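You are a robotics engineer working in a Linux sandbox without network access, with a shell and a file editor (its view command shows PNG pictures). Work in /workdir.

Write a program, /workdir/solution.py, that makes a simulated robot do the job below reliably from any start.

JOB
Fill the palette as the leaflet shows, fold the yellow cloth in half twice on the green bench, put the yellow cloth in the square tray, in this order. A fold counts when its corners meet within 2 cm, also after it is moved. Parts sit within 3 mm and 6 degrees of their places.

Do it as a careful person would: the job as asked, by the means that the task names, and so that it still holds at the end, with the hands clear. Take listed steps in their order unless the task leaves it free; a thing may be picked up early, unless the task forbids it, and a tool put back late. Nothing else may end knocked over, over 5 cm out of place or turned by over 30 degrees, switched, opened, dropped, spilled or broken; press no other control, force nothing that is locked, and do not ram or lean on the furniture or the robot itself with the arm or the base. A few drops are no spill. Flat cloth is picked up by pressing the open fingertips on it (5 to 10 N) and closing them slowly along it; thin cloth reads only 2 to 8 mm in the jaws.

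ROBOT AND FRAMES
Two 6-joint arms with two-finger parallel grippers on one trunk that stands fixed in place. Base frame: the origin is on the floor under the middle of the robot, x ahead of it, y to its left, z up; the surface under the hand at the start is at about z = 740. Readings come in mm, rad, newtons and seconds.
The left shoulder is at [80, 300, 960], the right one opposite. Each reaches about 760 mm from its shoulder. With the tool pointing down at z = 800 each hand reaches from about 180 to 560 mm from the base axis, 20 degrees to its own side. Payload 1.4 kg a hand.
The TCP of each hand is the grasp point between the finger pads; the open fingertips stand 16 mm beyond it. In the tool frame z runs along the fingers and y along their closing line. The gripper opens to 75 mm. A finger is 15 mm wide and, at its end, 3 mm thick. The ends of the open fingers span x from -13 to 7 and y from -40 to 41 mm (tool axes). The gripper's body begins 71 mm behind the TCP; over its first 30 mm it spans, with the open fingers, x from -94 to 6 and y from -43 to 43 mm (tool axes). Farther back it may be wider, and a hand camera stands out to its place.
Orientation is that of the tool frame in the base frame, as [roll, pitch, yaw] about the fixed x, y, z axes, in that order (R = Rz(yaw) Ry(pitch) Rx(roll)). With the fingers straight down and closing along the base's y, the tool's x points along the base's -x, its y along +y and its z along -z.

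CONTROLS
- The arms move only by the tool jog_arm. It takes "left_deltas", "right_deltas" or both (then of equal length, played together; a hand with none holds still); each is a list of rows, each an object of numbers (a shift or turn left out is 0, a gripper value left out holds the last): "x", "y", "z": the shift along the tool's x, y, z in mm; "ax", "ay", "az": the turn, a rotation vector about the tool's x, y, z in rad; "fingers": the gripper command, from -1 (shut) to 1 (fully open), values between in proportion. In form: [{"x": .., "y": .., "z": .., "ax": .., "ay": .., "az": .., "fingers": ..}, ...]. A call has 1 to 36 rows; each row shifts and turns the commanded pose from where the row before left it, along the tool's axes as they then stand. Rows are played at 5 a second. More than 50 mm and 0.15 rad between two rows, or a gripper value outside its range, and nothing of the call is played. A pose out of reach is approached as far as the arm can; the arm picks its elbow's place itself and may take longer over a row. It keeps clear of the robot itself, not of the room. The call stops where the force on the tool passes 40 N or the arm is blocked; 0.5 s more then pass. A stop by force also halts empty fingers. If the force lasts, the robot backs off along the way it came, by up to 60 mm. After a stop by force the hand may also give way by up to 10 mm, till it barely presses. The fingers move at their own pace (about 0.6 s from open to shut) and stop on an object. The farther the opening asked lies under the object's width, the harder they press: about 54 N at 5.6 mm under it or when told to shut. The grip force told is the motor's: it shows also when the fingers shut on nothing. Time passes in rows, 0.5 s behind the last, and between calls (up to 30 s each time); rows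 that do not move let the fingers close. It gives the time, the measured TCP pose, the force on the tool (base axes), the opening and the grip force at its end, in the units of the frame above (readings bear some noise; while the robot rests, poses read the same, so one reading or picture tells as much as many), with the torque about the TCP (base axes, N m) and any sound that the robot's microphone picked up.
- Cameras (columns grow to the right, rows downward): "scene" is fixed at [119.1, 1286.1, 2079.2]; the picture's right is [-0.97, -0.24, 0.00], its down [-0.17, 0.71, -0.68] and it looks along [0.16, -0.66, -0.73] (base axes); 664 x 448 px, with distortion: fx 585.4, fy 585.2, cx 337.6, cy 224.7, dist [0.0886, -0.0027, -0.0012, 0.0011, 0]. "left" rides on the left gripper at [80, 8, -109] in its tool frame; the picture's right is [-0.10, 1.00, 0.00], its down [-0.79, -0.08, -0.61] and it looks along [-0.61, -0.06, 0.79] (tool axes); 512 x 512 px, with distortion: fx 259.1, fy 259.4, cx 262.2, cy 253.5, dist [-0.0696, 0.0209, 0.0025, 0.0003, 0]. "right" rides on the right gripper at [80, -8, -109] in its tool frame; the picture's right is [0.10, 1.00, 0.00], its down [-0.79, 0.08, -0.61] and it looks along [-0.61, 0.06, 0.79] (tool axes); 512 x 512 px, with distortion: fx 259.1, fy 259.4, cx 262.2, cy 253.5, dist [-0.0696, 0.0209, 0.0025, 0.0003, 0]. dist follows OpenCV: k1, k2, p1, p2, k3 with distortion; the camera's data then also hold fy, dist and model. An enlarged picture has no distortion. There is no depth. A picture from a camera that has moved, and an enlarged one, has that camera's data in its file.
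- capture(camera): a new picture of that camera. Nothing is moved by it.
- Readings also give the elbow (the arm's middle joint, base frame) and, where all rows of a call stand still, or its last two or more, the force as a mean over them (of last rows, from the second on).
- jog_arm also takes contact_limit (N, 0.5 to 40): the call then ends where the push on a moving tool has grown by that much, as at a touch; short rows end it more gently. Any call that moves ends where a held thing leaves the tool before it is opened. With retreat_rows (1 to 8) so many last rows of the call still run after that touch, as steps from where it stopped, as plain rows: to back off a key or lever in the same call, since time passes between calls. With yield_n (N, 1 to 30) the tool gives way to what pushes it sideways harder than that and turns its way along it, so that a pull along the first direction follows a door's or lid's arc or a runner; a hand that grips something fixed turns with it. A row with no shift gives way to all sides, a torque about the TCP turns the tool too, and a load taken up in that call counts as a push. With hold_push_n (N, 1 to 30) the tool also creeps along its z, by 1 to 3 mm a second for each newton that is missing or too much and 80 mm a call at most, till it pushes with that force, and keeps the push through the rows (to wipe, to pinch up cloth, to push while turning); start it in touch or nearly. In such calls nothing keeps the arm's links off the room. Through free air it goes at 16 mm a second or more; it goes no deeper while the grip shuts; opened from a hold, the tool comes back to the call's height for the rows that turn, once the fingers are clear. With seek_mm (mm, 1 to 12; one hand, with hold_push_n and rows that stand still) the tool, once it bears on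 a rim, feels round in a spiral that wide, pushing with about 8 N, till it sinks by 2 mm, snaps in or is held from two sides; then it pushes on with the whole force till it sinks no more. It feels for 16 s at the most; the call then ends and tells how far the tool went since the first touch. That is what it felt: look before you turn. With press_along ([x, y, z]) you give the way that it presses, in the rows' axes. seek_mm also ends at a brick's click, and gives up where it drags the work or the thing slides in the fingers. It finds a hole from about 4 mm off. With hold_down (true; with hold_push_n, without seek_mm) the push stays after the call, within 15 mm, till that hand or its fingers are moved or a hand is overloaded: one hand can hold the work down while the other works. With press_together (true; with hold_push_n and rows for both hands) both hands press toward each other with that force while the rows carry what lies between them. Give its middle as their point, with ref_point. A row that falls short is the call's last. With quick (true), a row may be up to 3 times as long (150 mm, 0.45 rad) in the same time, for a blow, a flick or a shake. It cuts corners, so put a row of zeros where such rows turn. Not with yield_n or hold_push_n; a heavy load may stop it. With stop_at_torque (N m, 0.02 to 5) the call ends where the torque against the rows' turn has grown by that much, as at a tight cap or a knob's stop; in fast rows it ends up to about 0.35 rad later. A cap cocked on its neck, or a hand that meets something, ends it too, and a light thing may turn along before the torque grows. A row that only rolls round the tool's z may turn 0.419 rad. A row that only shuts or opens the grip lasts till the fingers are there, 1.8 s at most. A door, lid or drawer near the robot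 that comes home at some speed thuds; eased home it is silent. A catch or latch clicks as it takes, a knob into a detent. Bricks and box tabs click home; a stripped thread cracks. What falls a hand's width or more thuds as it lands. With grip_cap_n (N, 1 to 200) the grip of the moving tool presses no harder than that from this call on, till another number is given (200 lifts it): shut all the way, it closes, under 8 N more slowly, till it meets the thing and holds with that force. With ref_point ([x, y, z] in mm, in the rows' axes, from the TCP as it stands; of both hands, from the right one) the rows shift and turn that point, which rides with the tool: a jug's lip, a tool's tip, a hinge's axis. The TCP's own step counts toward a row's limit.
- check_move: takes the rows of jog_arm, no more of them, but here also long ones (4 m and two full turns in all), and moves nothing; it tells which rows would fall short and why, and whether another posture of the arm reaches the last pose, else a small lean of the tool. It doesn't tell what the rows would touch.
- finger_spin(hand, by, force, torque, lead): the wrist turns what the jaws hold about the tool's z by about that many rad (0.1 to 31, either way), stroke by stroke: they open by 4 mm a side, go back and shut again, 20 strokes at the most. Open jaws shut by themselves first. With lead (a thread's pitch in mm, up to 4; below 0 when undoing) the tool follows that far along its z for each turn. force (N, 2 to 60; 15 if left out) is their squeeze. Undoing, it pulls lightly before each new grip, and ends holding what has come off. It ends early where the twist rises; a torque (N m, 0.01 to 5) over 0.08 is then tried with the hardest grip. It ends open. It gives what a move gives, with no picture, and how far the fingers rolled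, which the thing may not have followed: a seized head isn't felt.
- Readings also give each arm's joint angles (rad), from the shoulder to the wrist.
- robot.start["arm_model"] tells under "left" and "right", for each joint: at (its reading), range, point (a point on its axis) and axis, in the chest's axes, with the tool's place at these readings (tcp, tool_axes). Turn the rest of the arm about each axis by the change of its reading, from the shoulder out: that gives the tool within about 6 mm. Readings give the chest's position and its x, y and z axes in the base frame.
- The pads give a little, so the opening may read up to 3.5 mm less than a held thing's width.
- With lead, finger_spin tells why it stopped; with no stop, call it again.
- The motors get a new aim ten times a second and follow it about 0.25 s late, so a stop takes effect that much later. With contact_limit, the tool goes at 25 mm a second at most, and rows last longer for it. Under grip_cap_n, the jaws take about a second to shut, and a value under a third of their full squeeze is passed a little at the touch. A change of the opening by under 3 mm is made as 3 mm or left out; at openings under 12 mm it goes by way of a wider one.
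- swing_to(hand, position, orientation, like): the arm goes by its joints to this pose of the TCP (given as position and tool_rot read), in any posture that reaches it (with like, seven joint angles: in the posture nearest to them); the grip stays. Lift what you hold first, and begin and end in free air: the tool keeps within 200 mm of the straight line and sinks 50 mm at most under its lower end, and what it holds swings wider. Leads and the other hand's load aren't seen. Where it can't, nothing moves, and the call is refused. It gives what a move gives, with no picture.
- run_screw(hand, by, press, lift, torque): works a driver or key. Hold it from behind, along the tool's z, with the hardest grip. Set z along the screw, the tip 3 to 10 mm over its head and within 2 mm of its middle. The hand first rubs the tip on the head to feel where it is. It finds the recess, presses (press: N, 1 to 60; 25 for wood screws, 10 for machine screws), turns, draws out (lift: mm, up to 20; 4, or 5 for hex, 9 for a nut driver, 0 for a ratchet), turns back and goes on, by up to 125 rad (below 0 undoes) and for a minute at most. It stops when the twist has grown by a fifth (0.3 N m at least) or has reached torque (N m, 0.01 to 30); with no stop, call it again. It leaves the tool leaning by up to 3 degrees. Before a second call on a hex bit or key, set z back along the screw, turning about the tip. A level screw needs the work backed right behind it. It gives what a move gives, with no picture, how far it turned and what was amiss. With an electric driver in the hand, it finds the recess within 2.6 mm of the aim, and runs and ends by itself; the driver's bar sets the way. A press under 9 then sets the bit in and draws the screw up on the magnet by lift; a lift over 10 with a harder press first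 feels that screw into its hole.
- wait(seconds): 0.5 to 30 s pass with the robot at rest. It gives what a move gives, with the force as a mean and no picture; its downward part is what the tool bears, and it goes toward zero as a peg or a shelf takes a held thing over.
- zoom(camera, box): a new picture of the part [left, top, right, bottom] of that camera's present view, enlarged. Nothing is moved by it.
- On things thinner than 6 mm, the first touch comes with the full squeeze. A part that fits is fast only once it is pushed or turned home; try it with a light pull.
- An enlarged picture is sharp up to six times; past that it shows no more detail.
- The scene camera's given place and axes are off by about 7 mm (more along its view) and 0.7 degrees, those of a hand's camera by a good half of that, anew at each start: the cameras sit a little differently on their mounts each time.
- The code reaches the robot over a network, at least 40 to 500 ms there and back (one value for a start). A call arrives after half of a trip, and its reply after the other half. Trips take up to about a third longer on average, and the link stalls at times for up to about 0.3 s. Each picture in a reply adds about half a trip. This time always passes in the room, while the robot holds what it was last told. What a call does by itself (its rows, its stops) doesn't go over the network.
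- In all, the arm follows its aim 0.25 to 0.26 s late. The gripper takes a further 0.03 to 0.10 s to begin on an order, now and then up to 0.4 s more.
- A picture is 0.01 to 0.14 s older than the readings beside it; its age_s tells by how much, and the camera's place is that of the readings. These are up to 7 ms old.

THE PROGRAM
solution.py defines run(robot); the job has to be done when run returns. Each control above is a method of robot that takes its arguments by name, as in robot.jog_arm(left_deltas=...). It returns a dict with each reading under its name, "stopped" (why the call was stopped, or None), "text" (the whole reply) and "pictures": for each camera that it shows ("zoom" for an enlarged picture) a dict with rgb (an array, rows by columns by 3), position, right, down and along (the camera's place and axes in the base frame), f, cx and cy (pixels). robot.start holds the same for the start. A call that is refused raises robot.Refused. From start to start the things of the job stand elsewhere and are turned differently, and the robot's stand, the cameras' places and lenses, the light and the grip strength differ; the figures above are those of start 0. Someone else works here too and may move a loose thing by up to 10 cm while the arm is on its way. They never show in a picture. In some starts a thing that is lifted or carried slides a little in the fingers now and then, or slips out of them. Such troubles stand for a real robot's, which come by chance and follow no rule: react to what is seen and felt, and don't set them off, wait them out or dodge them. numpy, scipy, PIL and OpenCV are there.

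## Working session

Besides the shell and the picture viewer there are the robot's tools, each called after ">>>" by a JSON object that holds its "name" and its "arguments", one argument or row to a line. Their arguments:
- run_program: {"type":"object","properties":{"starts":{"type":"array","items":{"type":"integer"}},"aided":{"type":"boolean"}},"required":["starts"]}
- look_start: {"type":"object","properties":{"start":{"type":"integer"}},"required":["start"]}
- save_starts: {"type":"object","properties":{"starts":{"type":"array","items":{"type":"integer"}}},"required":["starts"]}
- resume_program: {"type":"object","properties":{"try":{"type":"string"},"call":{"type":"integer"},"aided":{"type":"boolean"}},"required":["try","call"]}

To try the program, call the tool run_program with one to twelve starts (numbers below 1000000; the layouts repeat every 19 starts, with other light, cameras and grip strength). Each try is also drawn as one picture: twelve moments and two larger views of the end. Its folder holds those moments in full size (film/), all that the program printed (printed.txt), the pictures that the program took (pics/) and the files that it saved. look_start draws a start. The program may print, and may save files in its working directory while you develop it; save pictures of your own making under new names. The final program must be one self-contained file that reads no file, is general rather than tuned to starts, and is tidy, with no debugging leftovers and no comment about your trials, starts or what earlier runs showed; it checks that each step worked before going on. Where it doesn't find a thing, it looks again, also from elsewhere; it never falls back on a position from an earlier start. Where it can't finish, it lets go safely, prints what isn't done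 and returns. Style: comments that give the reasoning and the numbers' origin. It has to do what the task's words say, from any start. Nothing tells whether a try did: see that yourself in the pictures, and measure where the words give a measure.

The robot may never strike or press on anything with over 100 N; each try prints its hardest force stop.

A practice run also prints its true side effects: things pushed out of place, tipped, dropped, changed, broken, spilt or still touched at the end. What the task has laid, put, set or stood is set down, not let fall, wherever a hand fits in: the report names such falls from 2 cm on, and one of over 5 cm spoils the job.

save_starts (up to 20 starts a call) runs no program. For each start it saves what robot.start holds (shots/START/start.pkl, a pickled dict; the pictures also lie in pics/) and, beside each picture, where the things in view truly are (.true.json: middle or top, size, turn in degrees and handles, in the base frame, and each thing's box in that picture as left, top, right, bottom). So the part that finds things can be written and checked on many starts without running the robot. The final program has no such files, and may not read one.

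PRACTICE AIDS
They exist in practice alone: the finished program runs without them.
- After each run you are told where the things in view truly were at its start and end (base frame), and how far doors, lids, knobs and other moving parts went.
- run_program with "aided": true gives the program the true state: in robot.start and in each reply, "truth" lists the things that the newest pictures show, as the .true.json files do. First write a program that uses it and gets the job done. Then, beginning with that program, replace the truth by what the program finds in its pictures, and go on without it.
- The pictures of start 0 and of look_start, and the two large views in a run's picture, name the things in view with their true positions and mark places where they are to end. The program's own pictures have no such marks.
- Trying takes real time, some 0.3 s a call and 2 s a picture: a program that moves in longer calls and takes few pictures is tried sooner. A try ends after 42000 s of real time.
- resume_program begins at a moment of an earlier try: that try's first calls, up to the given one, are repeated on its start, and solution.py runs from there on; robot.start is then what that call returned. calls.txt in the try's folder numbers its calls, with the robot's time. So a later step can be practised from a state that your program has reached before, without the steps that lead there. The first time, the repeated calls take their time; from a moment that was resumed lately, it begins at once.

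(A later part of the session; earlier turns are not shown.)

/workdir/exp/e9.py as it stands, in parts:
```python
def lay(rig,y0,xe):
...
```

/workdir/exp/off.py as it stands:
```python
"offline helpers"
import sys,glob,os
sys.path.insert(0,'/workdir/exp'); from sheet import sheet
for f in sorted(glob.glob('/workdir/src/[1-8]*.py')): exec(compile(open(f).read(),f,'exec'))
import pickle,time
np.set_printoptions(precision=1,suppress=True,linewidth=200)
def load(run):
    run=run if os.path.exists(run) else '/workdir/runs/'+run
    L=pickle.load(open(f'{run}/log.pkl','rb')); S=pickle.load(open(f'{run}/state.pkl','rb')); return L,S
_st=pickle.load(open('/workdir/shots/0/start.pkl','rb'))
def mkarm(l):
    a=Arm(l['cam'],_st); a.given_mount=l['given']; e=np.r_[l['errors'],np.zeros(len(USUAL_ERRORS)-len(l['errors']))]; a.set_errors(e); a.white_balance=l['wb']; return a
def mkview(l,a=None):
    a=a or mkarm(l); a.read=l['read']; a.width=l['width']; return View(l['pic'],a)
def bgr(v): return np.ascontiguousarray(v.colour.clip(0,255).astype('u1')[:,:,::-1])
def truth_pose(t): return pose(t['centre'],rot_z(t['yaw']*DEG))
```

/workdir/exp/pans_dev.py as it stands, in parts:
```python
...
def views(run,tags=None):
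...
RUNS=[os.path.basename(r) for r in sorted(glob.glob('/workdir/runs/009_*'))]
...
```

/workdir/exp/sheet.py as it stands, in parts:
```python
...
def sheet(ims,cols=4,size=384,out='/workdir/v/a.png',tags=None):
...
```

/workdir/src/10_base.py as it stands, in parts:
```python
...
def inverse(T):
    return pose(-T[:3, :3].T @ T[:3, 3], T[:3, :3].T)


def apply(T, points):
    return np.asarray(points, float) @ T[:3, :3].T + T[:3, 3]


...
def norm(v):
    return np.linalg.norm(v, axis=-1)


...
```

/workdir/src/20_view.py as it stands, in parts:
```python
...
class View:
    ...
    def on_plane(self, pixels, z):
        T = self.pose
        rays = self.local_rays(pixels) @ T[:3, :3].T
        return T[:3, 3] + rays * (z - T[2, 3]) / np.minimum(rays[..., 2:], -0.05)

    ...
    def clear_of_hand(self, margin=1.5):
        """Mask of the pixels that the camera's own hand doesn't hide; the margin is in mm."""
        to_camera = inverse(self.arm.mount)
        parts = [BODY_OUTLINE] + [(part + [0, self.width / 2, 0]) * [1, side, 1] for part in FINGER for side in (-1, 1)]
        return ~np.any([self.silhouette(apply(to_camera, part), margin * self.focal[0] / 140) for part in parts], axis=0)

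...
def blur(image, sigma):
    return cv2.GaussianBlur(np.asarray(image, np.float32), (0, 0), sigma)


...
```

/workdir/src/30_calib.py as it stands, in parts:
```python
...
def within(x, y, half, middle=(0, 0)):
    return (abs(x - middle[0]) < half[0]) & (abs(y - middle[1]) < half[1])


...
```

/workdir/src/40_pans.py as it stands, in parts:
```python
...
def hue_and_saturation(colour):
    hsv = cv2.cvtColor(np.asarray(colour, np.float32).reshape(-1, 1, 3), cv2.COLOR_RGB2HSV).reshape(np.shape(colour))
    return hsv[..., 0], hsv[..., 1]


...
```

```bash
cd /workdir; cat exp/cl.py exp/e9.py exp/pans_dev.py exp/show.py exp/sheet.py exp/an8.py exp/an9.py; ls runs; python3 -c "
import pickle
L=pickle.load(open('exp/lay.pkl','rb'))
print(type(L)); 
k=list(L.keys())[0] if isinstance(L,dict) else 0
import pprint; pprint.pprint(L[k],width=200,compact=True)"
```

```text
Z=[160,130,360,330]
TIPS=np.array([0,0,16.])
def on_tips(p,R): return pose(p-R@TIPS,R)
def stance(arm,p,yaws,leans=np.arange(-.5,.8,.1),margin=.06):
    c=[(abs(l)+.2*abs(arm.joints(T)[5])+.01*i,i,T) for i,(y,l) in enumerate([(y,l) for y in yaws for l in leans]) for T in [on_tips(p,hand_down(y,l))] if arm.slack(T)>margin and arm.slack(shifted(T,UP*30))>.01]
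    return min(c)[2]
def reach(arm,p,yaw):
    for lean in np.arange(0,1.5,.07):
        T=on_tips(p,hand_down(yaw,lean,heading(p-arm.base)))
        if arm.slack(T)>.08: return T
    raise GiveUp(f'reach {p} {yaw}')
def tips(a): return apply(a.pose,TIPS)
def yaw_of(T): return heading(np.cross(T[:3,1],UP))
def raised(a,dz): return reach(a,tips(a)+UP*dz,yaw_of(a.pose))
def pinch(rig,G,opening=45,force=7,slide=None,look=True):
    rig.move_both({a:[reach(a,apply(T,TIPS)+UP*90,yaw_of(T)),shifted(T,UP*30)] for a,T in G.items()},opening=opening)
    rig.move_both({a:[shifted(T,UP*10)] for a,T in G.items()},step=25); rig.settle({a:shifted(T,UP*10) for a,T in G.items()},2,3)
    for a,T in G.items():
        rig.play({a:[shifted(T,-UP*2)]},step=6)
        if look: rig.look(a,Z)
        sl=T[:3,:3].T@(slide[a] if slide else np.zeros(3))/8
        rows=[{'fingers':finger_command(opening)}]*5+[{'fingers':finger_command(w),'x':sl[0],'y':sl[1],'z':sl[2]} for w in np.linspace(opening,0,9)[1:]]+[{'fingers':-1}]
        s=rig.send({a:rows},hold_push_n=force,press_along=[float(v) for v in T[:3,:3].T@-UP]); a.opening=0; a.aim=a.read
        note('pinch',a.name,s,a.pose[:3,3]-T[:3,3],a.force,a.width)
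    rig.move_both({a:[raised(a,35)] for a in G},step=15)
    for a in G:
        if look: rig.look(a,Z)
        note('  held',a.name,a.width,'tips',tips(a),'corner in tool',min(apply(inverse(a.pose),own()),key=norm))
def report(tag):
    C=own(); note(tag,C.astype(int).tolist(),norm(C-np.roll(C,-1,0)).round(),TRUTH['yellow cloth']['lies_open'],TRUTH['yellow cloth']['top_z'])
def overview(rig,mid):
    L,R=rig.arms
    rig.move_both({a:[raised(a,60)] for a in rig.arms if a.pose[2,3]<850} or {L:[L.goal]},step=25)
    rig.move_both({R:[parked(R)],L:[reach(L,np.array([mid[0]-30,mid[1]+30,1040]),-.3)]},opening=75); rig.look(L); report('seen')
def grip_along(a,p,d):
    yaw=heading(d)-np.pi/2; return stance(a,at_height(p,BENCH),[yaw,yaw+np.pi])
def lay(rig,y0,xe):
    L,R=rig.arms
    both=lambda x,h,z:{a:[reach(a,np.array([x,y0+a.side*h,z]),-a.side*.7)] for a in rig.arms}
    h=min(125,norm(tips(L)-tips(R))/2)
    path=[both(400,h,880),both(230,h,1050)]; rig.move_both({a:[p[a][0] for p in path] for a in rig.arms},step=25,loaded=True)
    rig.move_both(both(230,150,1050),loaded=True); h=norm(tips(L)-tips(R))/2; note('sep',2*h,L.force,R.force); report('hang')
    path=[both(*p) for p in ((240,h+2,1020),(330,h+2,930),(xe-100,h+2,815),(xe-30,h+1,770),(xe,h-2,758))]
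    rig.move_both({a:[p[a][0] for p in path] for a in rig.arms},step=25,loaded=True); report('laid'); note([tips(a) for a in rig.arms])
    rig.fingers(rig.arms,30,2); report('open'); note([tips(a) for a in rig.arms])
    overview(rig,[xe-120,y0]); note('flat at call',rig.robot.calls)
def main(rig,pal):
    L,R=rig.arms; robot=rig.robot; TAG[0]='spread'
    overview(rig,[400,0])
    C=own(); mid=C.mean(0); G={a:grip_along(a,c+unit(mid-c)*18,mid-c) for a,c in ((L,C[3]),(R,C[2]))}
    pinch(rig,G,40); lay(rig,-10,490)
    TAG[0]='fold1'; C=own(); ex=unit(C[3]+C[2]-C[0]-C[1]); ey=np.cross(UP,ex)
    G={a:grip_along(a,c-ex*16-a.side*ey*14,ex) for a,c in ((L,C[3]),(R,C[2]))}; note([yaw_of(T)/DEG for T in G.values()])
    pinch(rig,G,36,slide={a:-ex*10 for a in G}); note('held at call',robot.calls); report('held')
    S={a:tips(a) for a in G}; E={a:at_height(t+ex*30-a.side*ey*14,BENCH+12) for a,t in ((L,C[0]),(R,C[1]))}; paths={a:[] for a in G}
    for u in np.linspace(0,1,9)[1:]:
        for a in G: paths[a].append(reach(a,S[a]+(E[a]-S[a])*(1-np.cos(u*np.pi))/2+UP*85*np.sin(u*np.pi),yaw_of(G[a])))
    rig.move_both(paths,step=25); rig.settle({a:p[-1] for a,p in paths.items()},2,2); report('over'); note([tips(a) for a in G]); rig.look(L,Z); rig.look(R,Z)
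    rig.fingers(rig.arms,30,2); rig.look(L,Z); rig.look(R,Z); report('open')
    overview(rig,[mid[0]-80,0]); note('folded at call',robot.calls)
from off import *
def views(run,tags=None):
    L,S=load(run); c=pickle.load(open(f'/workdir/runs/{run}/cal.pkl','rb')); a=mkarm(L[0]); a.set_errors(c['left']); a.white_balance=np.ones(3,'f4')
    sg=[]
    for l in L:
        if l['tag']=='cal' and l['cam']=='left':
            v=mkview(l,a); s=fit_palette(v,c['pal'],rough=True)
            if s is not None: sg.append((v,s))
    balance_white(a,sg); out=[]
    for i,l in enumerate(L):
        if l['cam']=='left' and l['tag'] not in('cal','tips'):
            v=mkview(l,a); v.tag=l['tag']; v.index=i; v.truth=l['truth']; v.run=run; out.append(v)
    return out,c['pal']
RUNS=[os.path.basename(r) for r in sorted(glob.glob('/workdir/runs/009_*'))]
if __name__=='__main__':
    col={}; ims=[]; tags=[]
    for r in RUNS:
        V,pal=views(r)
        for v in V:
            t=v.truth.get(v.tag+' paint pan')
            if not t: continue
            u=v.project(np.array(t['centre'])+UP*9).astype(int)
            if t['tilt']<40: col.setdefault(v.tag,[]).append(np.median(v.colour[u[1]-8:u[1]+8,u[0]-8:u[0]+8].reshape(-1,3),0))
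            if t['tilt']>10 : ims.append(bgr(v)[u[1]-150:u[1]+150,u[0]-150:u[0]+150]); tags.append(f"{r[9:]} {v.tag} {t['tilt']}")
    for k,c in col.items(): print(k,np.array(c).round().astype(int).tolist())
    sheet(ims,5,300,tags=tags)
import sys,glob,pickle
sys.path.insert(0,'/workdir/exp'); from sheet import sheet
# show.py RUNNO "ids" cols size [starts]
ims=[];tags=[]
for r in sorted(glob.glob(f'/workdir/runs/{int(sys.argv[1]):03d}_*')):
    if len(sys.argv)>5 and r.split('start')[-1] not in sys.argv[5].split(','): continue
    L=pickle.load(open(r+'/log.pkl','rb')); n=len(L)
    for i in eval(sys.argv[2]):
        if -n<=i<n: ims.append(L[i]['pic']['rgb'][:,:,::-1]); tags.append(f"s{r.split('start')[-1]} {i%n} {L[i]['cam'][0]} {L[i]['tag']}")
sheet(ims,int(sys.argv[3]),int(sys.argv[4]),tags=tags)
import sys,pickle,cv2,numpy as np
def sheet(ims,cols=4,size=384,out='/workdir/v/a.png',tags=None):
    o=[]
    for k,i in enumerate(ims):
        s=size/max(i.shape[:2]); r=cv2.resize(i,None,fx=s,fy=s,interpolation=cv2.INTER_AREA if s<1 else cv2.INTER_CUBIC)
        c=np.zeros((size,size,3),np.uint8); c[:min(size,r.shape[0]),:min(size,r.shape[1])]=r[:size,:size]
        if tags: cv2.putText(c,str(tags[k]),(3,14),0,.45,(0,0,0),3); cv2.putText(c,str(tags[k]),(3,14),0,.45,(255,255,255),1)
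        o.append(c)
    while len(o)%cols: o.append(np.zeros_like(o[0]))
    cv2.imwrite(out,np.vstack([np.hstack(o[i:i+cols]) for i in range(0,len(o),cols)]))
if __name__=='__main__':
    L=pickle.load(open(f'/workdir/runs/{sys.argv[1]}/log.pkl','rb'))
    ids=eval(sys.argv[2]) if len(sys.argv)>2 else range(len(L))
    sheet([L[i]['pic']['rgb'][:,:,::-1] for i in ids],int(sys.argv[3]) if len(sys.argv)>3 else 4,int(sys.argv[4]) if len(sys.argv)>4 else 384,tags=[f"{i} {L[i]['cam']} {L[i]['tag']}" for i in ids])
from pans_dev import *
import off
off.PROBE=PROBE=[]
D=[]
for r in RUNS:
    V,pal=views(r)
    for v in V:
        t0=time.time(); PROBE.clear(); P=paint_patches(v); o=[]
        for (n,ol),(_,inner,white) in zip(P,PROBE):
            T,m=paint_pose(v,ol); c=ol.mean(0)
            tn=min([k for k in v.truth if 'paint' in k],key=lambda k:norm(v.project(np.array(v.truth[k]['centre'])+UP*9)-c)); t=v.truth[tn]
            hit=norm(v.on_plane(c,t['centre'][2]+9)[:2]-t['centre'][:2])<15
            D.append(dict(run=r,i=v.index,zoom=v.tag not in('survey','first'),name=n,true=tn.split()[0] if hit else None,inner=inner,white=white,T=T,miss=m,t=t,ol=ol,pos=v.on_plane(c,758)))
        if v.tag in WELL_COLOURS and not any(d['i']==v.index and d['run']==r and d['true']==v.tag for d in D): print('missed',r,v.index,v.tag,v.truth[v.tag+' paint pan']['tilt'])
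pickle.dump(D,open('pans.pkl','wb'))
for z in (True,False):
    S=[d for d in D if d['zoom']==z and d['true'] and d['T'] is not None]
    E=np.array([[*(apply(d['T'],[0,0,-9])-d['t']['centre']),tilt(d['T'])/DEG-d['t']['tilt'],d['miss']*10] for d in S])
    print('zoom',z,len(S),'median',np.median(E,0),'mad',np.median(abs(E-np.median(E,0)),0),'p95',np.percentile(abs(E),95,axis=0))
    print(' wrong',[(d['run'][9:],d['i'],d['name'],d['true'],round(d['inner'][0]/d['white'],2)) for d in S if d['name']!=d['true']])
    for n in('orange','brown','black'): print(n,np.percentile([d['inner'][0]/d['white'] for d in S if d['true']==n],[0,10,50,90,100]).round(2).tolist())
    F=[d for d in D if d['zoom']==z and not d['true']]; print(' false',len(F),[(d['name'][:3],int(d['pos'][0]),int(d['T'][2,3]) if d['T'] is not None else 0,round(d['miss'],2)) for d in F][:25])
from pans_dev import *
np.set_printoptions(precision=2)
D=pickle.load(open('pans.pkl','rb')); VV={r:{v.index:v for v in views(r)[0]} for r in RUNS}
S=[d for d in D if d['zoom'] and d['true'] and d['T'] is not None]
good=[]
for d in S:
    e=apply(d['T'],[0,0,-9])-d['t']['centre']; dt=tilt(d['T'])/DEG-d['t']['tilt']
    if abs(e[2])>4 or abs(dt)>4: print(d['run'][9:],d['i'],d['name'],d['t']['tilt'],e,round(dt),round(d['miss'],3),d['ol'].mean(0).round())
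    elif d['t']['tilt']==0: good.append(d)
for h in (0.3,0.6,1.0,1.5):
  R=[]
  for d in good:
    v=VV[d['run']][d['i']]; T0=lying_flat(d['T'],d['t']['centre'][2]+9); C=inverse(v.pose)
    f=lambda x:outline_misses(v,C@pose(T0[:3,3]+[x[0]-9,x[1]-9,0],rot_z(x[2]/20-.45)@T0[:3,:3]),box_points(np.array([2*x[3],2*x[4],h]))+UP*h,d['ol'])
    s=least_squares(f,[9,9,9,11.5,17.5],loss='soft_l1',f_scale=.1,diff_step=1e-4); R.append([*s.x[3:],abs(s.fun).mean()*10])
  R=np.array(R); print(h,np.median(R,0),R.std(0))
for n in WELL_COLOURS: print(n,np.median(R[[d['true']==n for d in good]],0),end='; ')
d=[d for d in good if d['name']=='red'][2]; v=VV[d['run']][d['i']]; c=d['ol'].mean(0).astype(int); im=cv2.resize(bgr(v)[c[1]-110:c[1]+110,c[0]-110:c[0]+110],None,fx=4,fy=4,interpolation=cv2.INTER_CUBIC)
for p in d['ol']: cv2.circle(im,tuple(((p-c+110.5)*4).astype(int)),1,(255,0,0),-1)
for p in v.project(apply(d['T'],box_points(PAN))): cv2.circle(im,tuple(((p-c+110.5)*4).astype(int)),3,(0,0,0),-1)
cv2.imwrite('/workdir/v/a.png',im)
002_start1
003_start6
004_start0
004_start9
005_start0
006_start2
009_start1
009_start10
009_start13
009_start15
009_start3
009_start30
009_start4
009_start9
010_start0
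010_start13
010_start4
010_start9
011_start13
011_start4
011_start9
012_start13
012_start4
013_start0
013_start17
013_start3
014_start0
<class 'dict'>
{'black paint pan': {'box': [168, 188, 195, 214], 'centre': [366.0, 158.0, 749.0], 'foot_top_z': [740.0, 758.0], 'name': 'black paint pan', 'size': [26.0, 38.0, 18.0], 'tilt': 0, 'yaw': -22.0},
 'blue paint pan': {'box': [202, 242, 227, 260], 'centre': [463.0, 200.0, 755.0], 'foot_top_z': [740.0, 770.0], 'name': 'blue paint pan', 'size': [26.0, 38.0, 18.0], 'tilt': 19, 'yaw': -171.0},
 'brown paint pan': {'box': [477, 278, 509, 296], 'centre': [467.0, 443.0, 758.0], 'foot_top_z': [749.0, 767.0], 'name': 'brown paint pan', 'size': [26.0, 38.0, 18.0], 'tilt': 0, 'yaw': 19.0},
 'china palette': {'box': [200, 62, 370, 174], 'centre': [254.0, 324.0, 748.0], 'foot_top_z': [740.0, 756.0], 'name': 'china palette', 'size': [200.0, 120.0, 16.0], 'tilt': 0, 'yaw': -87.0},
 'green bench': {'name': 'green bench', 'size': [1380.0, 800.0], 'top': [550.0, 250.0, 740.0], 'yaw': -90.0},
 'green paint pan': {'box': [260, 205, 277, 230], 'centre': [395.0, 299.0, 758.0], 'foot_top_z': [749.0, 767.0], 'name': 'green paint pan', 'size': [26.0, 38.0, 18.0], 'tilt': 0, 'yaw': 86.0},
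 'orange paint pan': {'box': [167, 151, 195, 182], 'centre': [309.0, 170.0, 749.0], 'foot_top_z': [740.0, 758.0], 'name': 'orange paint pan', 'size': [26.0, 38.0, 18.0], 'tilt': 0, 'yaw': 100.0},
 'pan board': {'box': [211, 182, 365, 258], 'centre': [415.0, 330.0, 744.0], 'foot_top_z': [740.0, 749.0], 'name': 'pan board', 'size': [240.0, 140.0, 9.0], 'tilt': 0, 'yaw': -90.0},
 'purple paint pan': {'box': [299, 228, 318, 254], 'centre': [443.0, 368.0, 758.0], 'foot_top_z': [749.0, 767.0], 'name': 'purple paint pan', 'size': [26.0, 38.0, 18.0], 'tilt': 0, 'yaw': 105.0},
 'red paint pan': {'box': [258, 236, 280, 254], 'centre': [450.0, 298.0, 758.0], 'foot_top_z': [749.0, 767.0], 'name': 'red paint pan', 'size': [26.0, 38.0, 18.0], 'tilt': 0, 'yaw': 0.0},
 'square tray': {'box': [-3, 202, 15, 232],
                 'centre': [305.0, -291.0, 755.0],
                 'foot_top_z': [740.0, 770.0],
                 'name': 'square tray',
                 'size': [220.0, 220.0, 30.0],
                 'tilt': 0,
                 'top': [305.0, -291.0, 745.0],
                 'yaw': -82.0},
 'yellow cloth': {'box': [36, 174, 179, 267],
                  'centre': [393.0, 13.0, 759.0],
                  'corners': [[503.0, 65.0, 748.0], [457.0, 156.0, 741.0], [314.0, 14.0, 752.0], [396.0, -97.0, 751.0]],
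                  'lies_open': 0.27,
                  'name': 'yellow cloth',
                  'own_corners': [[321.0, 6.0, 741.0], [405.0, -57.0, 741.0], [456.0, -59.0, 741.0], [457.0, 156.0, 741.0]],
                  'top_z': 791.0},
 'yellow paint pan': {'box': [277, 256, 299, 272], 'centre': [501.0, 333.0, 749.0], 'foot_top_z': [740.0, 758.0], 'name': 'yellow paint pan', 'size': [26.0, 38.0, 18.0], 'tilt': 0, 'yaw': 176.0}}
```

View /workdir/start0/pics/000_scene.png

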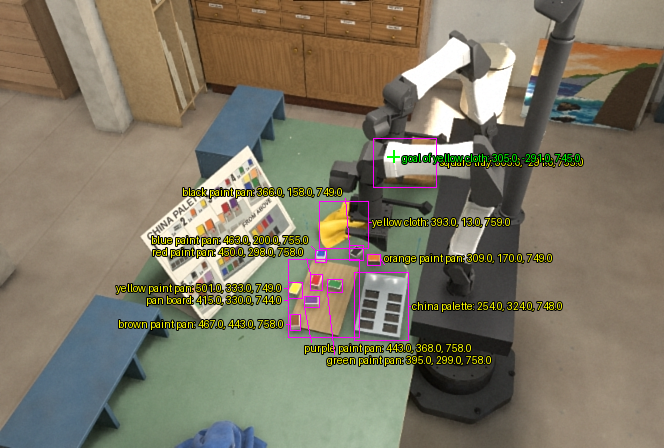

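```bash
cd /workdir; cat exp/e6.py; python3 - <<'E'
import pickle,numpy as np
L=pickle.load(open('exp/lay.pkl','rb'))
for k in sorted(L):
    T=L[k]; P={n.split()[0]:t for n,t in T.items() if 'paint' in n}
    s=''
    for n,t in P.items():
        d=min(np.linalg.norm(np.subtract(t['centre'][:2],u['centre'][:2])) for m,u in P.items() if m!=n)
        s+=f"{n[:3]}({t['centre'][0]:.0f},{t['centre'][1]:.0f},{t['centre'][2]-740:.0f},t{t['tilt']},d{d:.0f}) "
    p=T['china palette']; print(k,f"pal({p['centre'][0]:.0f},{p['centre'][1]:.0f},{p['yaw']:.0f})",s)
E
```

```text
def stance(arm,p,yaws,leans=np.arange(-.5,.8,.1),margin=.1):
    c=[(abs(l)+.2*abs(arm.joints(T)[5]),i,T) for i,(y,l) in enumerate([(y,l) for y in yaws for l in leans]) for T in [pose(p,hand_down(y,l))] if arm.slack(T)>margin and arm.slack(shifted(T,UP*60))>.02]
    return min(c)[2] if c else None
def main(rig,pal):
    L,R=rig.arms; robot=rig.robot; TAG[0]='cloth'
    rig.move_both({a:[parked(a)] for a in rig.arms})
    C=own(); mid=np.array(TRUTH['yellow cloth']['centre'])
    if START in (9,13):
        D=STATE['stiff']=[]
        for a,p,yaw,lean in ((L,[230,100,0],-.8,0),(L,[250,0,0],-1,0),(R,[560,-100,0],0.4,.4),(R,[200,0,0],1.2,0)):
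            if START==13 and a is L and p[1]==0: p=[250,50,0]
            if START==13 and p==[200,0,0]: p=[230,60,0]
            T=pose(at_height(p,BENCH+16),hand_down(yaw,lean))
            if a.slack(shifted(T,UP*150))<0.02: note('skip',p); continue
            rig.move(a,shifted(T,UP*150)); rig.move(a,shifted(T,UP*8),step=25)
            for dz in (4,0,-4,-8,-12,-16,-8,0,8):
                rig.play({a:[shifted(T,UP*dz)]}); a.aim=a.forward(a.motors_for(shifted(T,UP*dz)))
                D.append((a.name,dz,a.aim,a.read,a.force,a.pose,np.array(robot.last[a.name+'_ft_torque'])))
            rig.move(a,shifted(T,UP*150),parked(a))
    flat=[c for c in C if c[2]<745]; c=min(flat,key=lambda c:c[1])
    d=unit(at_height(mid-c,0)); yaw=heading(d)-np.pi/2
    T=stance(R,at_height(c+d*20,BENCH+16),[yaw,yaw+np.pi]); Z=[160,130,360,330]
    rig.move(R,shifted(T,UP*60),opening=45)
    rig.move(R,shifted(T,UP*8),step=20); rig.move(R,shifted(T,-UP*10),step=5); note('pre',R.pose[:3,3]-T[:3,3],R.force); rig.look(R,Z)
    rig.send({R:[{'fingers':finger_command(w)} for w in np.linspace(45,0,8)]}); R.opening=0
    note('pinch',R.pose[:3,3]-T[:3,3],R.force,R.width); rig.look(R,Z)
    rig.move(R,shifted(T,UP*60),step=15); note('lift',R.pose[:3,3]-R.goal[:3,3],R.force,R.width); rig.look(R,Z); note((own()-R.pose[:3,3]).round().tolist())
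    t1=time.time(); s1=robot.time
    top=pose([400,-40,1170],hand_down(0.7,1.3))
    rig.move(R,pose([400,-40,950],hand_down(.7,.6)),top,step=25); rig.wait(2); note('top',R.width,round(time.time()-t1),robot.time-s1); rig.look(R)
    scene_at(rig,np.array([400,-40,950]),600); C=own(); note((C-R.pose[:3,3]).round().tolist(),norm(C-np.roll(C,1,0)))
    rig.move(L,camera_on(L,hand_down(-1.3,1.3),np.array([400,-40,950]),420,(0,-.5))); rig.look(L)
0 pal(254,324,-87) yel(501,333,9,t0,d62) ora(309,170,9,t0,d58) red(450,298,18,t0,d55) pur(443,368,18,t0,d68) blu(463,200,15,t19,d99) gre(395,299,18,t0,d55) bro(467,443,18,t0,d79) bla(366,158,9,t0,d58) 
1 pal(305,370,-90) yel(484,322,18,t0,d65) ora(430,285,18,t0,d65) red(592,405,9,t0,d115) pur(430,474,18,t0,d67) blu(493,197,9,t0,d108) gre(419,408,18,t0,d67) bro(500,474,18,t0,d70) bla(384,206,9,t0,d91) 
2 pal(308,375,-95) yel(577,383,9,t0,d85) ora(397,215,9,t0,d76) red(500,348,18,t0,d60) pur(479,419,18,t0,d74) blu(472,226,9,t0,d76) gre(441,356,18,t0,d60) bro(548,498,14,t29,d105) bla(314,205,9,t0,d84) 
3 pal(309,356,-91) yel(500,411,18,t0,d63) ora(378,204,9,t0,d155) red(500,348,18,t0,d63) pur(437,459,18,t0,d49) blu(539,290,17,t24,d70) gre(430,411,18,t0,d49) bro(524,525,13,t90,d109) bla(412,355,18,t0,d59) 
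4 pal(256,243,-97) yel(438,207,18,t0,d62) ora(380,185,18,t0,d62) red(449,107,9,t0,d65) pur(349,408,16,t20,d66) blu(530,308,9,t0,d137) gre(380,311,18,t0,d69) bro(406,375,18,t0,d66) bla(384,113,9,t0,d65) 
5 pal(253,338,-92) yel(462,268,18,t0,d80) ora(346,264,18,t0,d86) red(519,400,9,t0,d139) pur(366,477,18,t0,d65) blu(434,193,9,t0,d80) gre(380,411,18,t0,d66) bro(422,510,15,t20,d65) bla(356,349,18,t0,d66) 
6 pal(308,319,-83) yel(583,380,9,t0,d74) ora(419,216,9,t0,d99) red(509,373,18,t0,d54) pur(517,426,18,t0,d54) blu(560,216,9,t0,d141) gre(430,411,18,t0,d88) bro(503,499,18,t0,d74) bla(433,314,18,t0,d96) 
7 pal(255,320,-90) yel(425,325,18,t0,d65) ora(317,171,9,t0,d71) red(441,168,9,t0,d60) pur(347,429,18,t0,d77) blu(531,336,9,t0,d107) gre(367,355,18,t0,d65) bro(484,436,18,t0,d110) bla(384,149,9,t0,d60) 
8 pal(255,270,-90) yel(446,102,9,t0,d59) ora(346,114,9,t0,d74) red(503,118,9,t0,d59) pur(445,316,18,t0,d65) blu(558,241,9,t0,d135) gre(380,311,18,t0,d65) bro(427,408,16,t20,d94) bla(371,184,18,t0,d74) 
9 pal(354,339,-90) yel(645,393,9,t0,d105) ora(433,200,9,t0,d69) red(541,381,18,t0,d69) pur(480,474,18,t0,d89) blu(550,285,18,t0,d94) gre(502,204,9,t0,d69) bro(569,480,18,t0,d89) bla(480,348,18,t0,d69) 
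10 pal(360,318,-90) yel(613,333,13,t90,d46) ora(447,168,9,t0,d72) red(640,296,9,t0,d46) pur(573,380,18,t0,d62) blu(591,165,9,t0,d77) gre(516,146,9,t0,d72) bro(479,460,15,t18,d123) bla(474,332,18,t0,d110) 
11 pal(255,320,-90) yel(528,331,9,t0,d71) ora(349,150,9,t0,d98) red(461,307,18,t0,d71) pur(352,457,16,t23,d86) gre(380,361,18,t0,d69) bro(426,413,18,t0,d69) bla(367,246,18,t0,d98) blu(451,150,9,t0,d102) 
12 pal(255,270,-90) yel(454,303,18,t0,d69) ora(328,104,9,t0,d66) red(557,271,9,t0,d61) pur(368,359,18,t0,d103) blu(499,251,13,t25,d61) gre(416,96,9,t0,d88) bro(475,384,18,t0,d84) bla(265,123,9,t0,d66) 
13 pal(255,420,-90) yel(546,397,9,t0,d78) ora(370,258,9,t0,d64) red(481,353,18,t0,d78) pur(380,524,18,t0,d70) blu(437,274,9,t0,d69) gre(389,447,18,t0,d78) bro(450,524,18,t0,d70) bla(306,261,9,t0,d64) 
14 pal(305,358,-90) yel(477,335,18,t0,d69) ora(409,321,18,t0,d69) red(595,449,9,t0,d104) pur(403,521,18,t0,d76) blu(503,401,18,t0,d71) gre(436,452,18,t0,d76) bro(500,524,18,t0,d96) bla(434,251,9,t0,d74) 
15 pal(254,374,-88) yel(490,409,17,t23,d67) ora(352,209,9,t0,d92) red(450,348,18,t0,d70) pur(395,475,18,t0,d69) blu(477,278,18,t0,d74) gre(403,286,18,t0,d66) bro(464,471,18,t0,d67) bla(380,348,18,t0,d66) 
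16 pal(355,309,-91) yel(643,361,9,t0,d118) ora(454,265,18,t0,d91) red(525,361,18,t0,d110) pur(473,458,18,t0,d90) blu(542,240,18,t0,d65) gre(520,179,9,t0,d65) bro(563,464,15,t21,d90) bla(448,165,9,t0,d73) 
17 pal(309,359,-91) yel(580,375,9,t0,d102) ora(412,269,18,t0,d50) red(497,315,18,t0,d72) pur(452,475,18,t0,d68) blu(514,245,14,t15,d72) gre(430,411,18,t0,d68) bro(518,493,18,t0,d68) bla(412,319,18,t0,d50) 
18 pal(355,256,-82) yel(624,324,9,t0,d78) ora(480,235,18,t0,d63) red(550,298,18,t0,d70) pur(471,434,18,t0,d70) blu(580,169,9,t0,d84) gre(498,151,9,t0,d84) bro(536,407,18,t0,d70) bla(480,298,18,t0,d63) 
```

```bash
cd /workdir; python3 - <<'E'
import pickle,sys
sys.path.insert(0,'exp'); from sheet import sheet
ims=[];tags=[]
for r in ['009_start1','009_start3','009_start10']:
    L=pickle.load(open(f'runs/{r}/log.pkl','rb'))
    ids=[i for i,l in enumerate(L) if l['tag']=='survey']
    print(r,ids,[l['tag'] for l in L][ids[-1]:])
    for i in ids[:4]: ims.append(L[i]['pic']['rgb'][:,:,::-1]); tags.append(f"{r} {i} {L[i]['cam']}")
sheet(ims,4,400,tags=tags)
E
```

```text
009_start1 [21, 22, 23] ['survey', 'blue', 'black', 'orange', 'yellow', 'red', 'green', 'purple', 'brown']
009_start3 [21, 22, 23] ['survey', 'orange', 'blue', 'red', 'black', 'yellow', 'green', 'purple', 'brown']
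009_start10 [21, 22, 23] ['survey', 'green', 'blue', 'orange', 'red', 'black', 'yellow', 'purple', 'brown']
```

View /workdir/v/a.png

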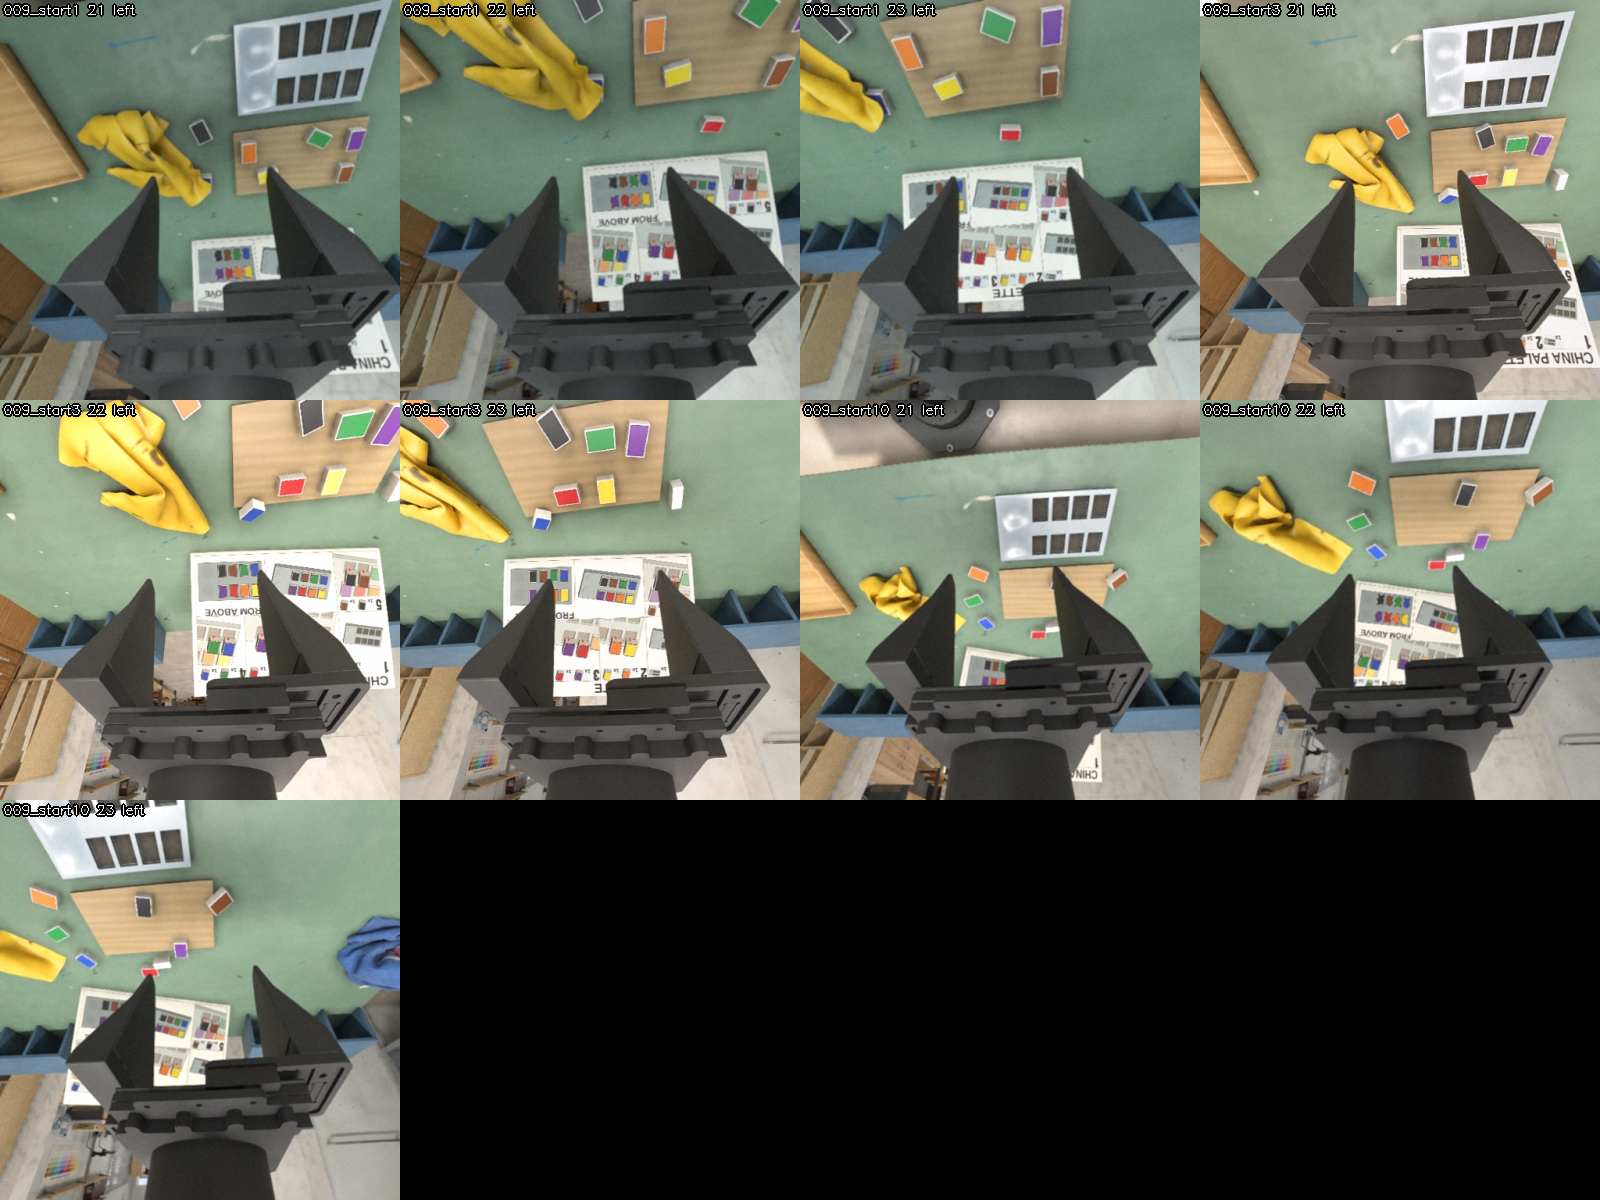

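```bash
cd /workdir; cat > exp/an10.py <<'E'
from pans_dev import *
np.set_printoptions(precision=2)
lay=pickle.load(open('lay.pkl','rb'))
for r in RUNS:
    V,pal=views(r); v=[v for v in V if v.tag=='survey'][0]; T=lay[int(r.split('start')[1])%19]
    h,s=hue_and_saturation(blur(v.colour,.8)); val=v.colour.max(2); clear=v.clear_of_hand(); P=v.on_plane(np.dstack(np.indices(h.shape)[::-1]).astype(float),745)
    def stat(m): m=m&clear; return ' '.join(str(np.percentile(x[m],[3,50,97]).round(k).tolist()) for x,k in((h,0),(s.astype(float),2),(val,0))) if m.sum()>20 else '-'
    loc=lambda n:apply(inverse(truth_pose(T[n])),P)
    b=loc('pan board'); tr=loc('square tray')
    print(r[9:].ljust(3),'green',stat((h>70)&(h<200)&(P[...,0]>260)&(P[...,0]<580)&(P[...,1]<150)&(s>.05)),'| board',stat(within(b[...,0],b[...,1],(110,60))&(abs(h-32)<14)&(s>.2)&(s<.55)),'| cloth',stat((abs(h-46)<14)&(s>.55)&(norm(P[...,:2]-T['yellow cloth']['centre'][:2])<100)),'| tray',stat(within(tr[...,0],tr[...,1],(100,100))))
E
cd exp; python3 an10.py
```

```text
1   green [86.0, 99.0, 105.0] [0.14, 0.18, 0.2] [90.0, 123.0, 139.0] | board [25.0, 32.0, 34.0] [0.25, 0.4, 0.42] [122.0, 166.0, 193.0] | cloth [38.0, 42.0, 43.0] [0.62, 0.78, 0.86] [102.0, 193.0, 231.0] | tray [30.0, 31.0, 32.0] [0.49, 0.52, 0.58] [108.0, 198.0, 221.0]
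10  green [90.0, 97.0, 103.0] [0.14, 0.16, 0.2] [138.0, 165.0, 178.0] | board [32.0, 33.0, 34.0] [0.37, 0.39, 0.4] [207.0, 232.0, 243.0] | cloth [36.0, 43.0, 50.0] [0.57, 0.77, 0.95] [88.0, 218.0, 263.0] | tray [31.0, 33.0, 34.0] [0.45, 0.49, 0.57] [164.0, 253.0, 263.0]
13  green [84.0, 99.0, 104.0] [0.16, 0.19, 0.21] [90.0, 126.0, 137.0] | board [31.0, 33.0, 35.0] [0.26, 0.4, 0.42] [142.0, 178.0, 199.0] | cloth [40.0, 42.0, 44.0] [0.63, 0.77, 0.84] [115.0, 205.0, 249.0] | tray [30.0, 32.0, 33.0] [0.5, 0.53, 0.58] [122.0, 193.0, 217.0]
15  green [85.0, 99.0, 105.0] [0.16, 0.19, 0.21] [79.0, 114.0, 131.0] | board [30.0, 33.0, 34.0] [0.24, 0.41, 0.43] [119.0, 161.0, 187.0] | cloth [39.0, 42.0, 44.0] [0.62, 0.78, 0.86] [118.0, 192.0, 238.0] | tray [30.0, 31.0, 32.0] [0.51, 0.53, 0.6] [105.0, 179.0, 204.0]
3   green [85.0, 95.0, 99.0] [0.14, 0.18, 0.2] [128.0, 159.0, 172.0] | board [31.0, 33.0, 35.0] [0.25, 0.39, 0.41] [142.0, 200.0, 227.0] | cloth [40.0, 44.0, 48.0] [0.57, 0.69, 0.83] [131.0, 248.0, 259.0] | tray [32.0, 34.0, 36.0] [0.42, 0.47, 0.57] [158.0, 245.0, 257.0]
30  green [85.0, 97.0, 102.0] [0.16, 0.19, 0.21] [106.0, 132.0, 150.0] | board [29.0, 33.0, 34.0] [0.26, 0.41, 0.43] [131.0, 164.0, 187.0] | cloth [39.0, 42.0, 44.0] [0.62, 0.77, 0.89] [117.0, 218.0, 263.0] | tray [31.0, 32.0, 33.0] [0.5, 0.55, 0.58] [126.0, 184.0, 217.0]
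4   green [88.0, 98.0, 106.0] [0.13, 0.17, 0.19] [116.0, 148.0, 157.0] | board [25.0, 33.0, 35.0] [0.27, 0.38, 0.42] [119.0, 161.0, 186.0] | cloth [36.0, 43.0, 47.0] [0.58, 0.77, 0.96] [89.0, 209.0, 243.0] | tray -
9   green [94.0, 104.0, 109.0] [0.13, 0.16, 0.19] [120.0, 153.0, 166.0] | board [32.0, 33.0, 34.0] [0.25, 0.39, 0.4] [164.0, 215.0, 225.0] | cloth [40.0, 43.0, 44.0] [0.6, 0.74, 0.84] [103.0, 231.0, 260.0] | tray [32.0, 33.0, 34.0] [0.46, 0.5, 0.55] [160.0, 236.0, 249.0]
```

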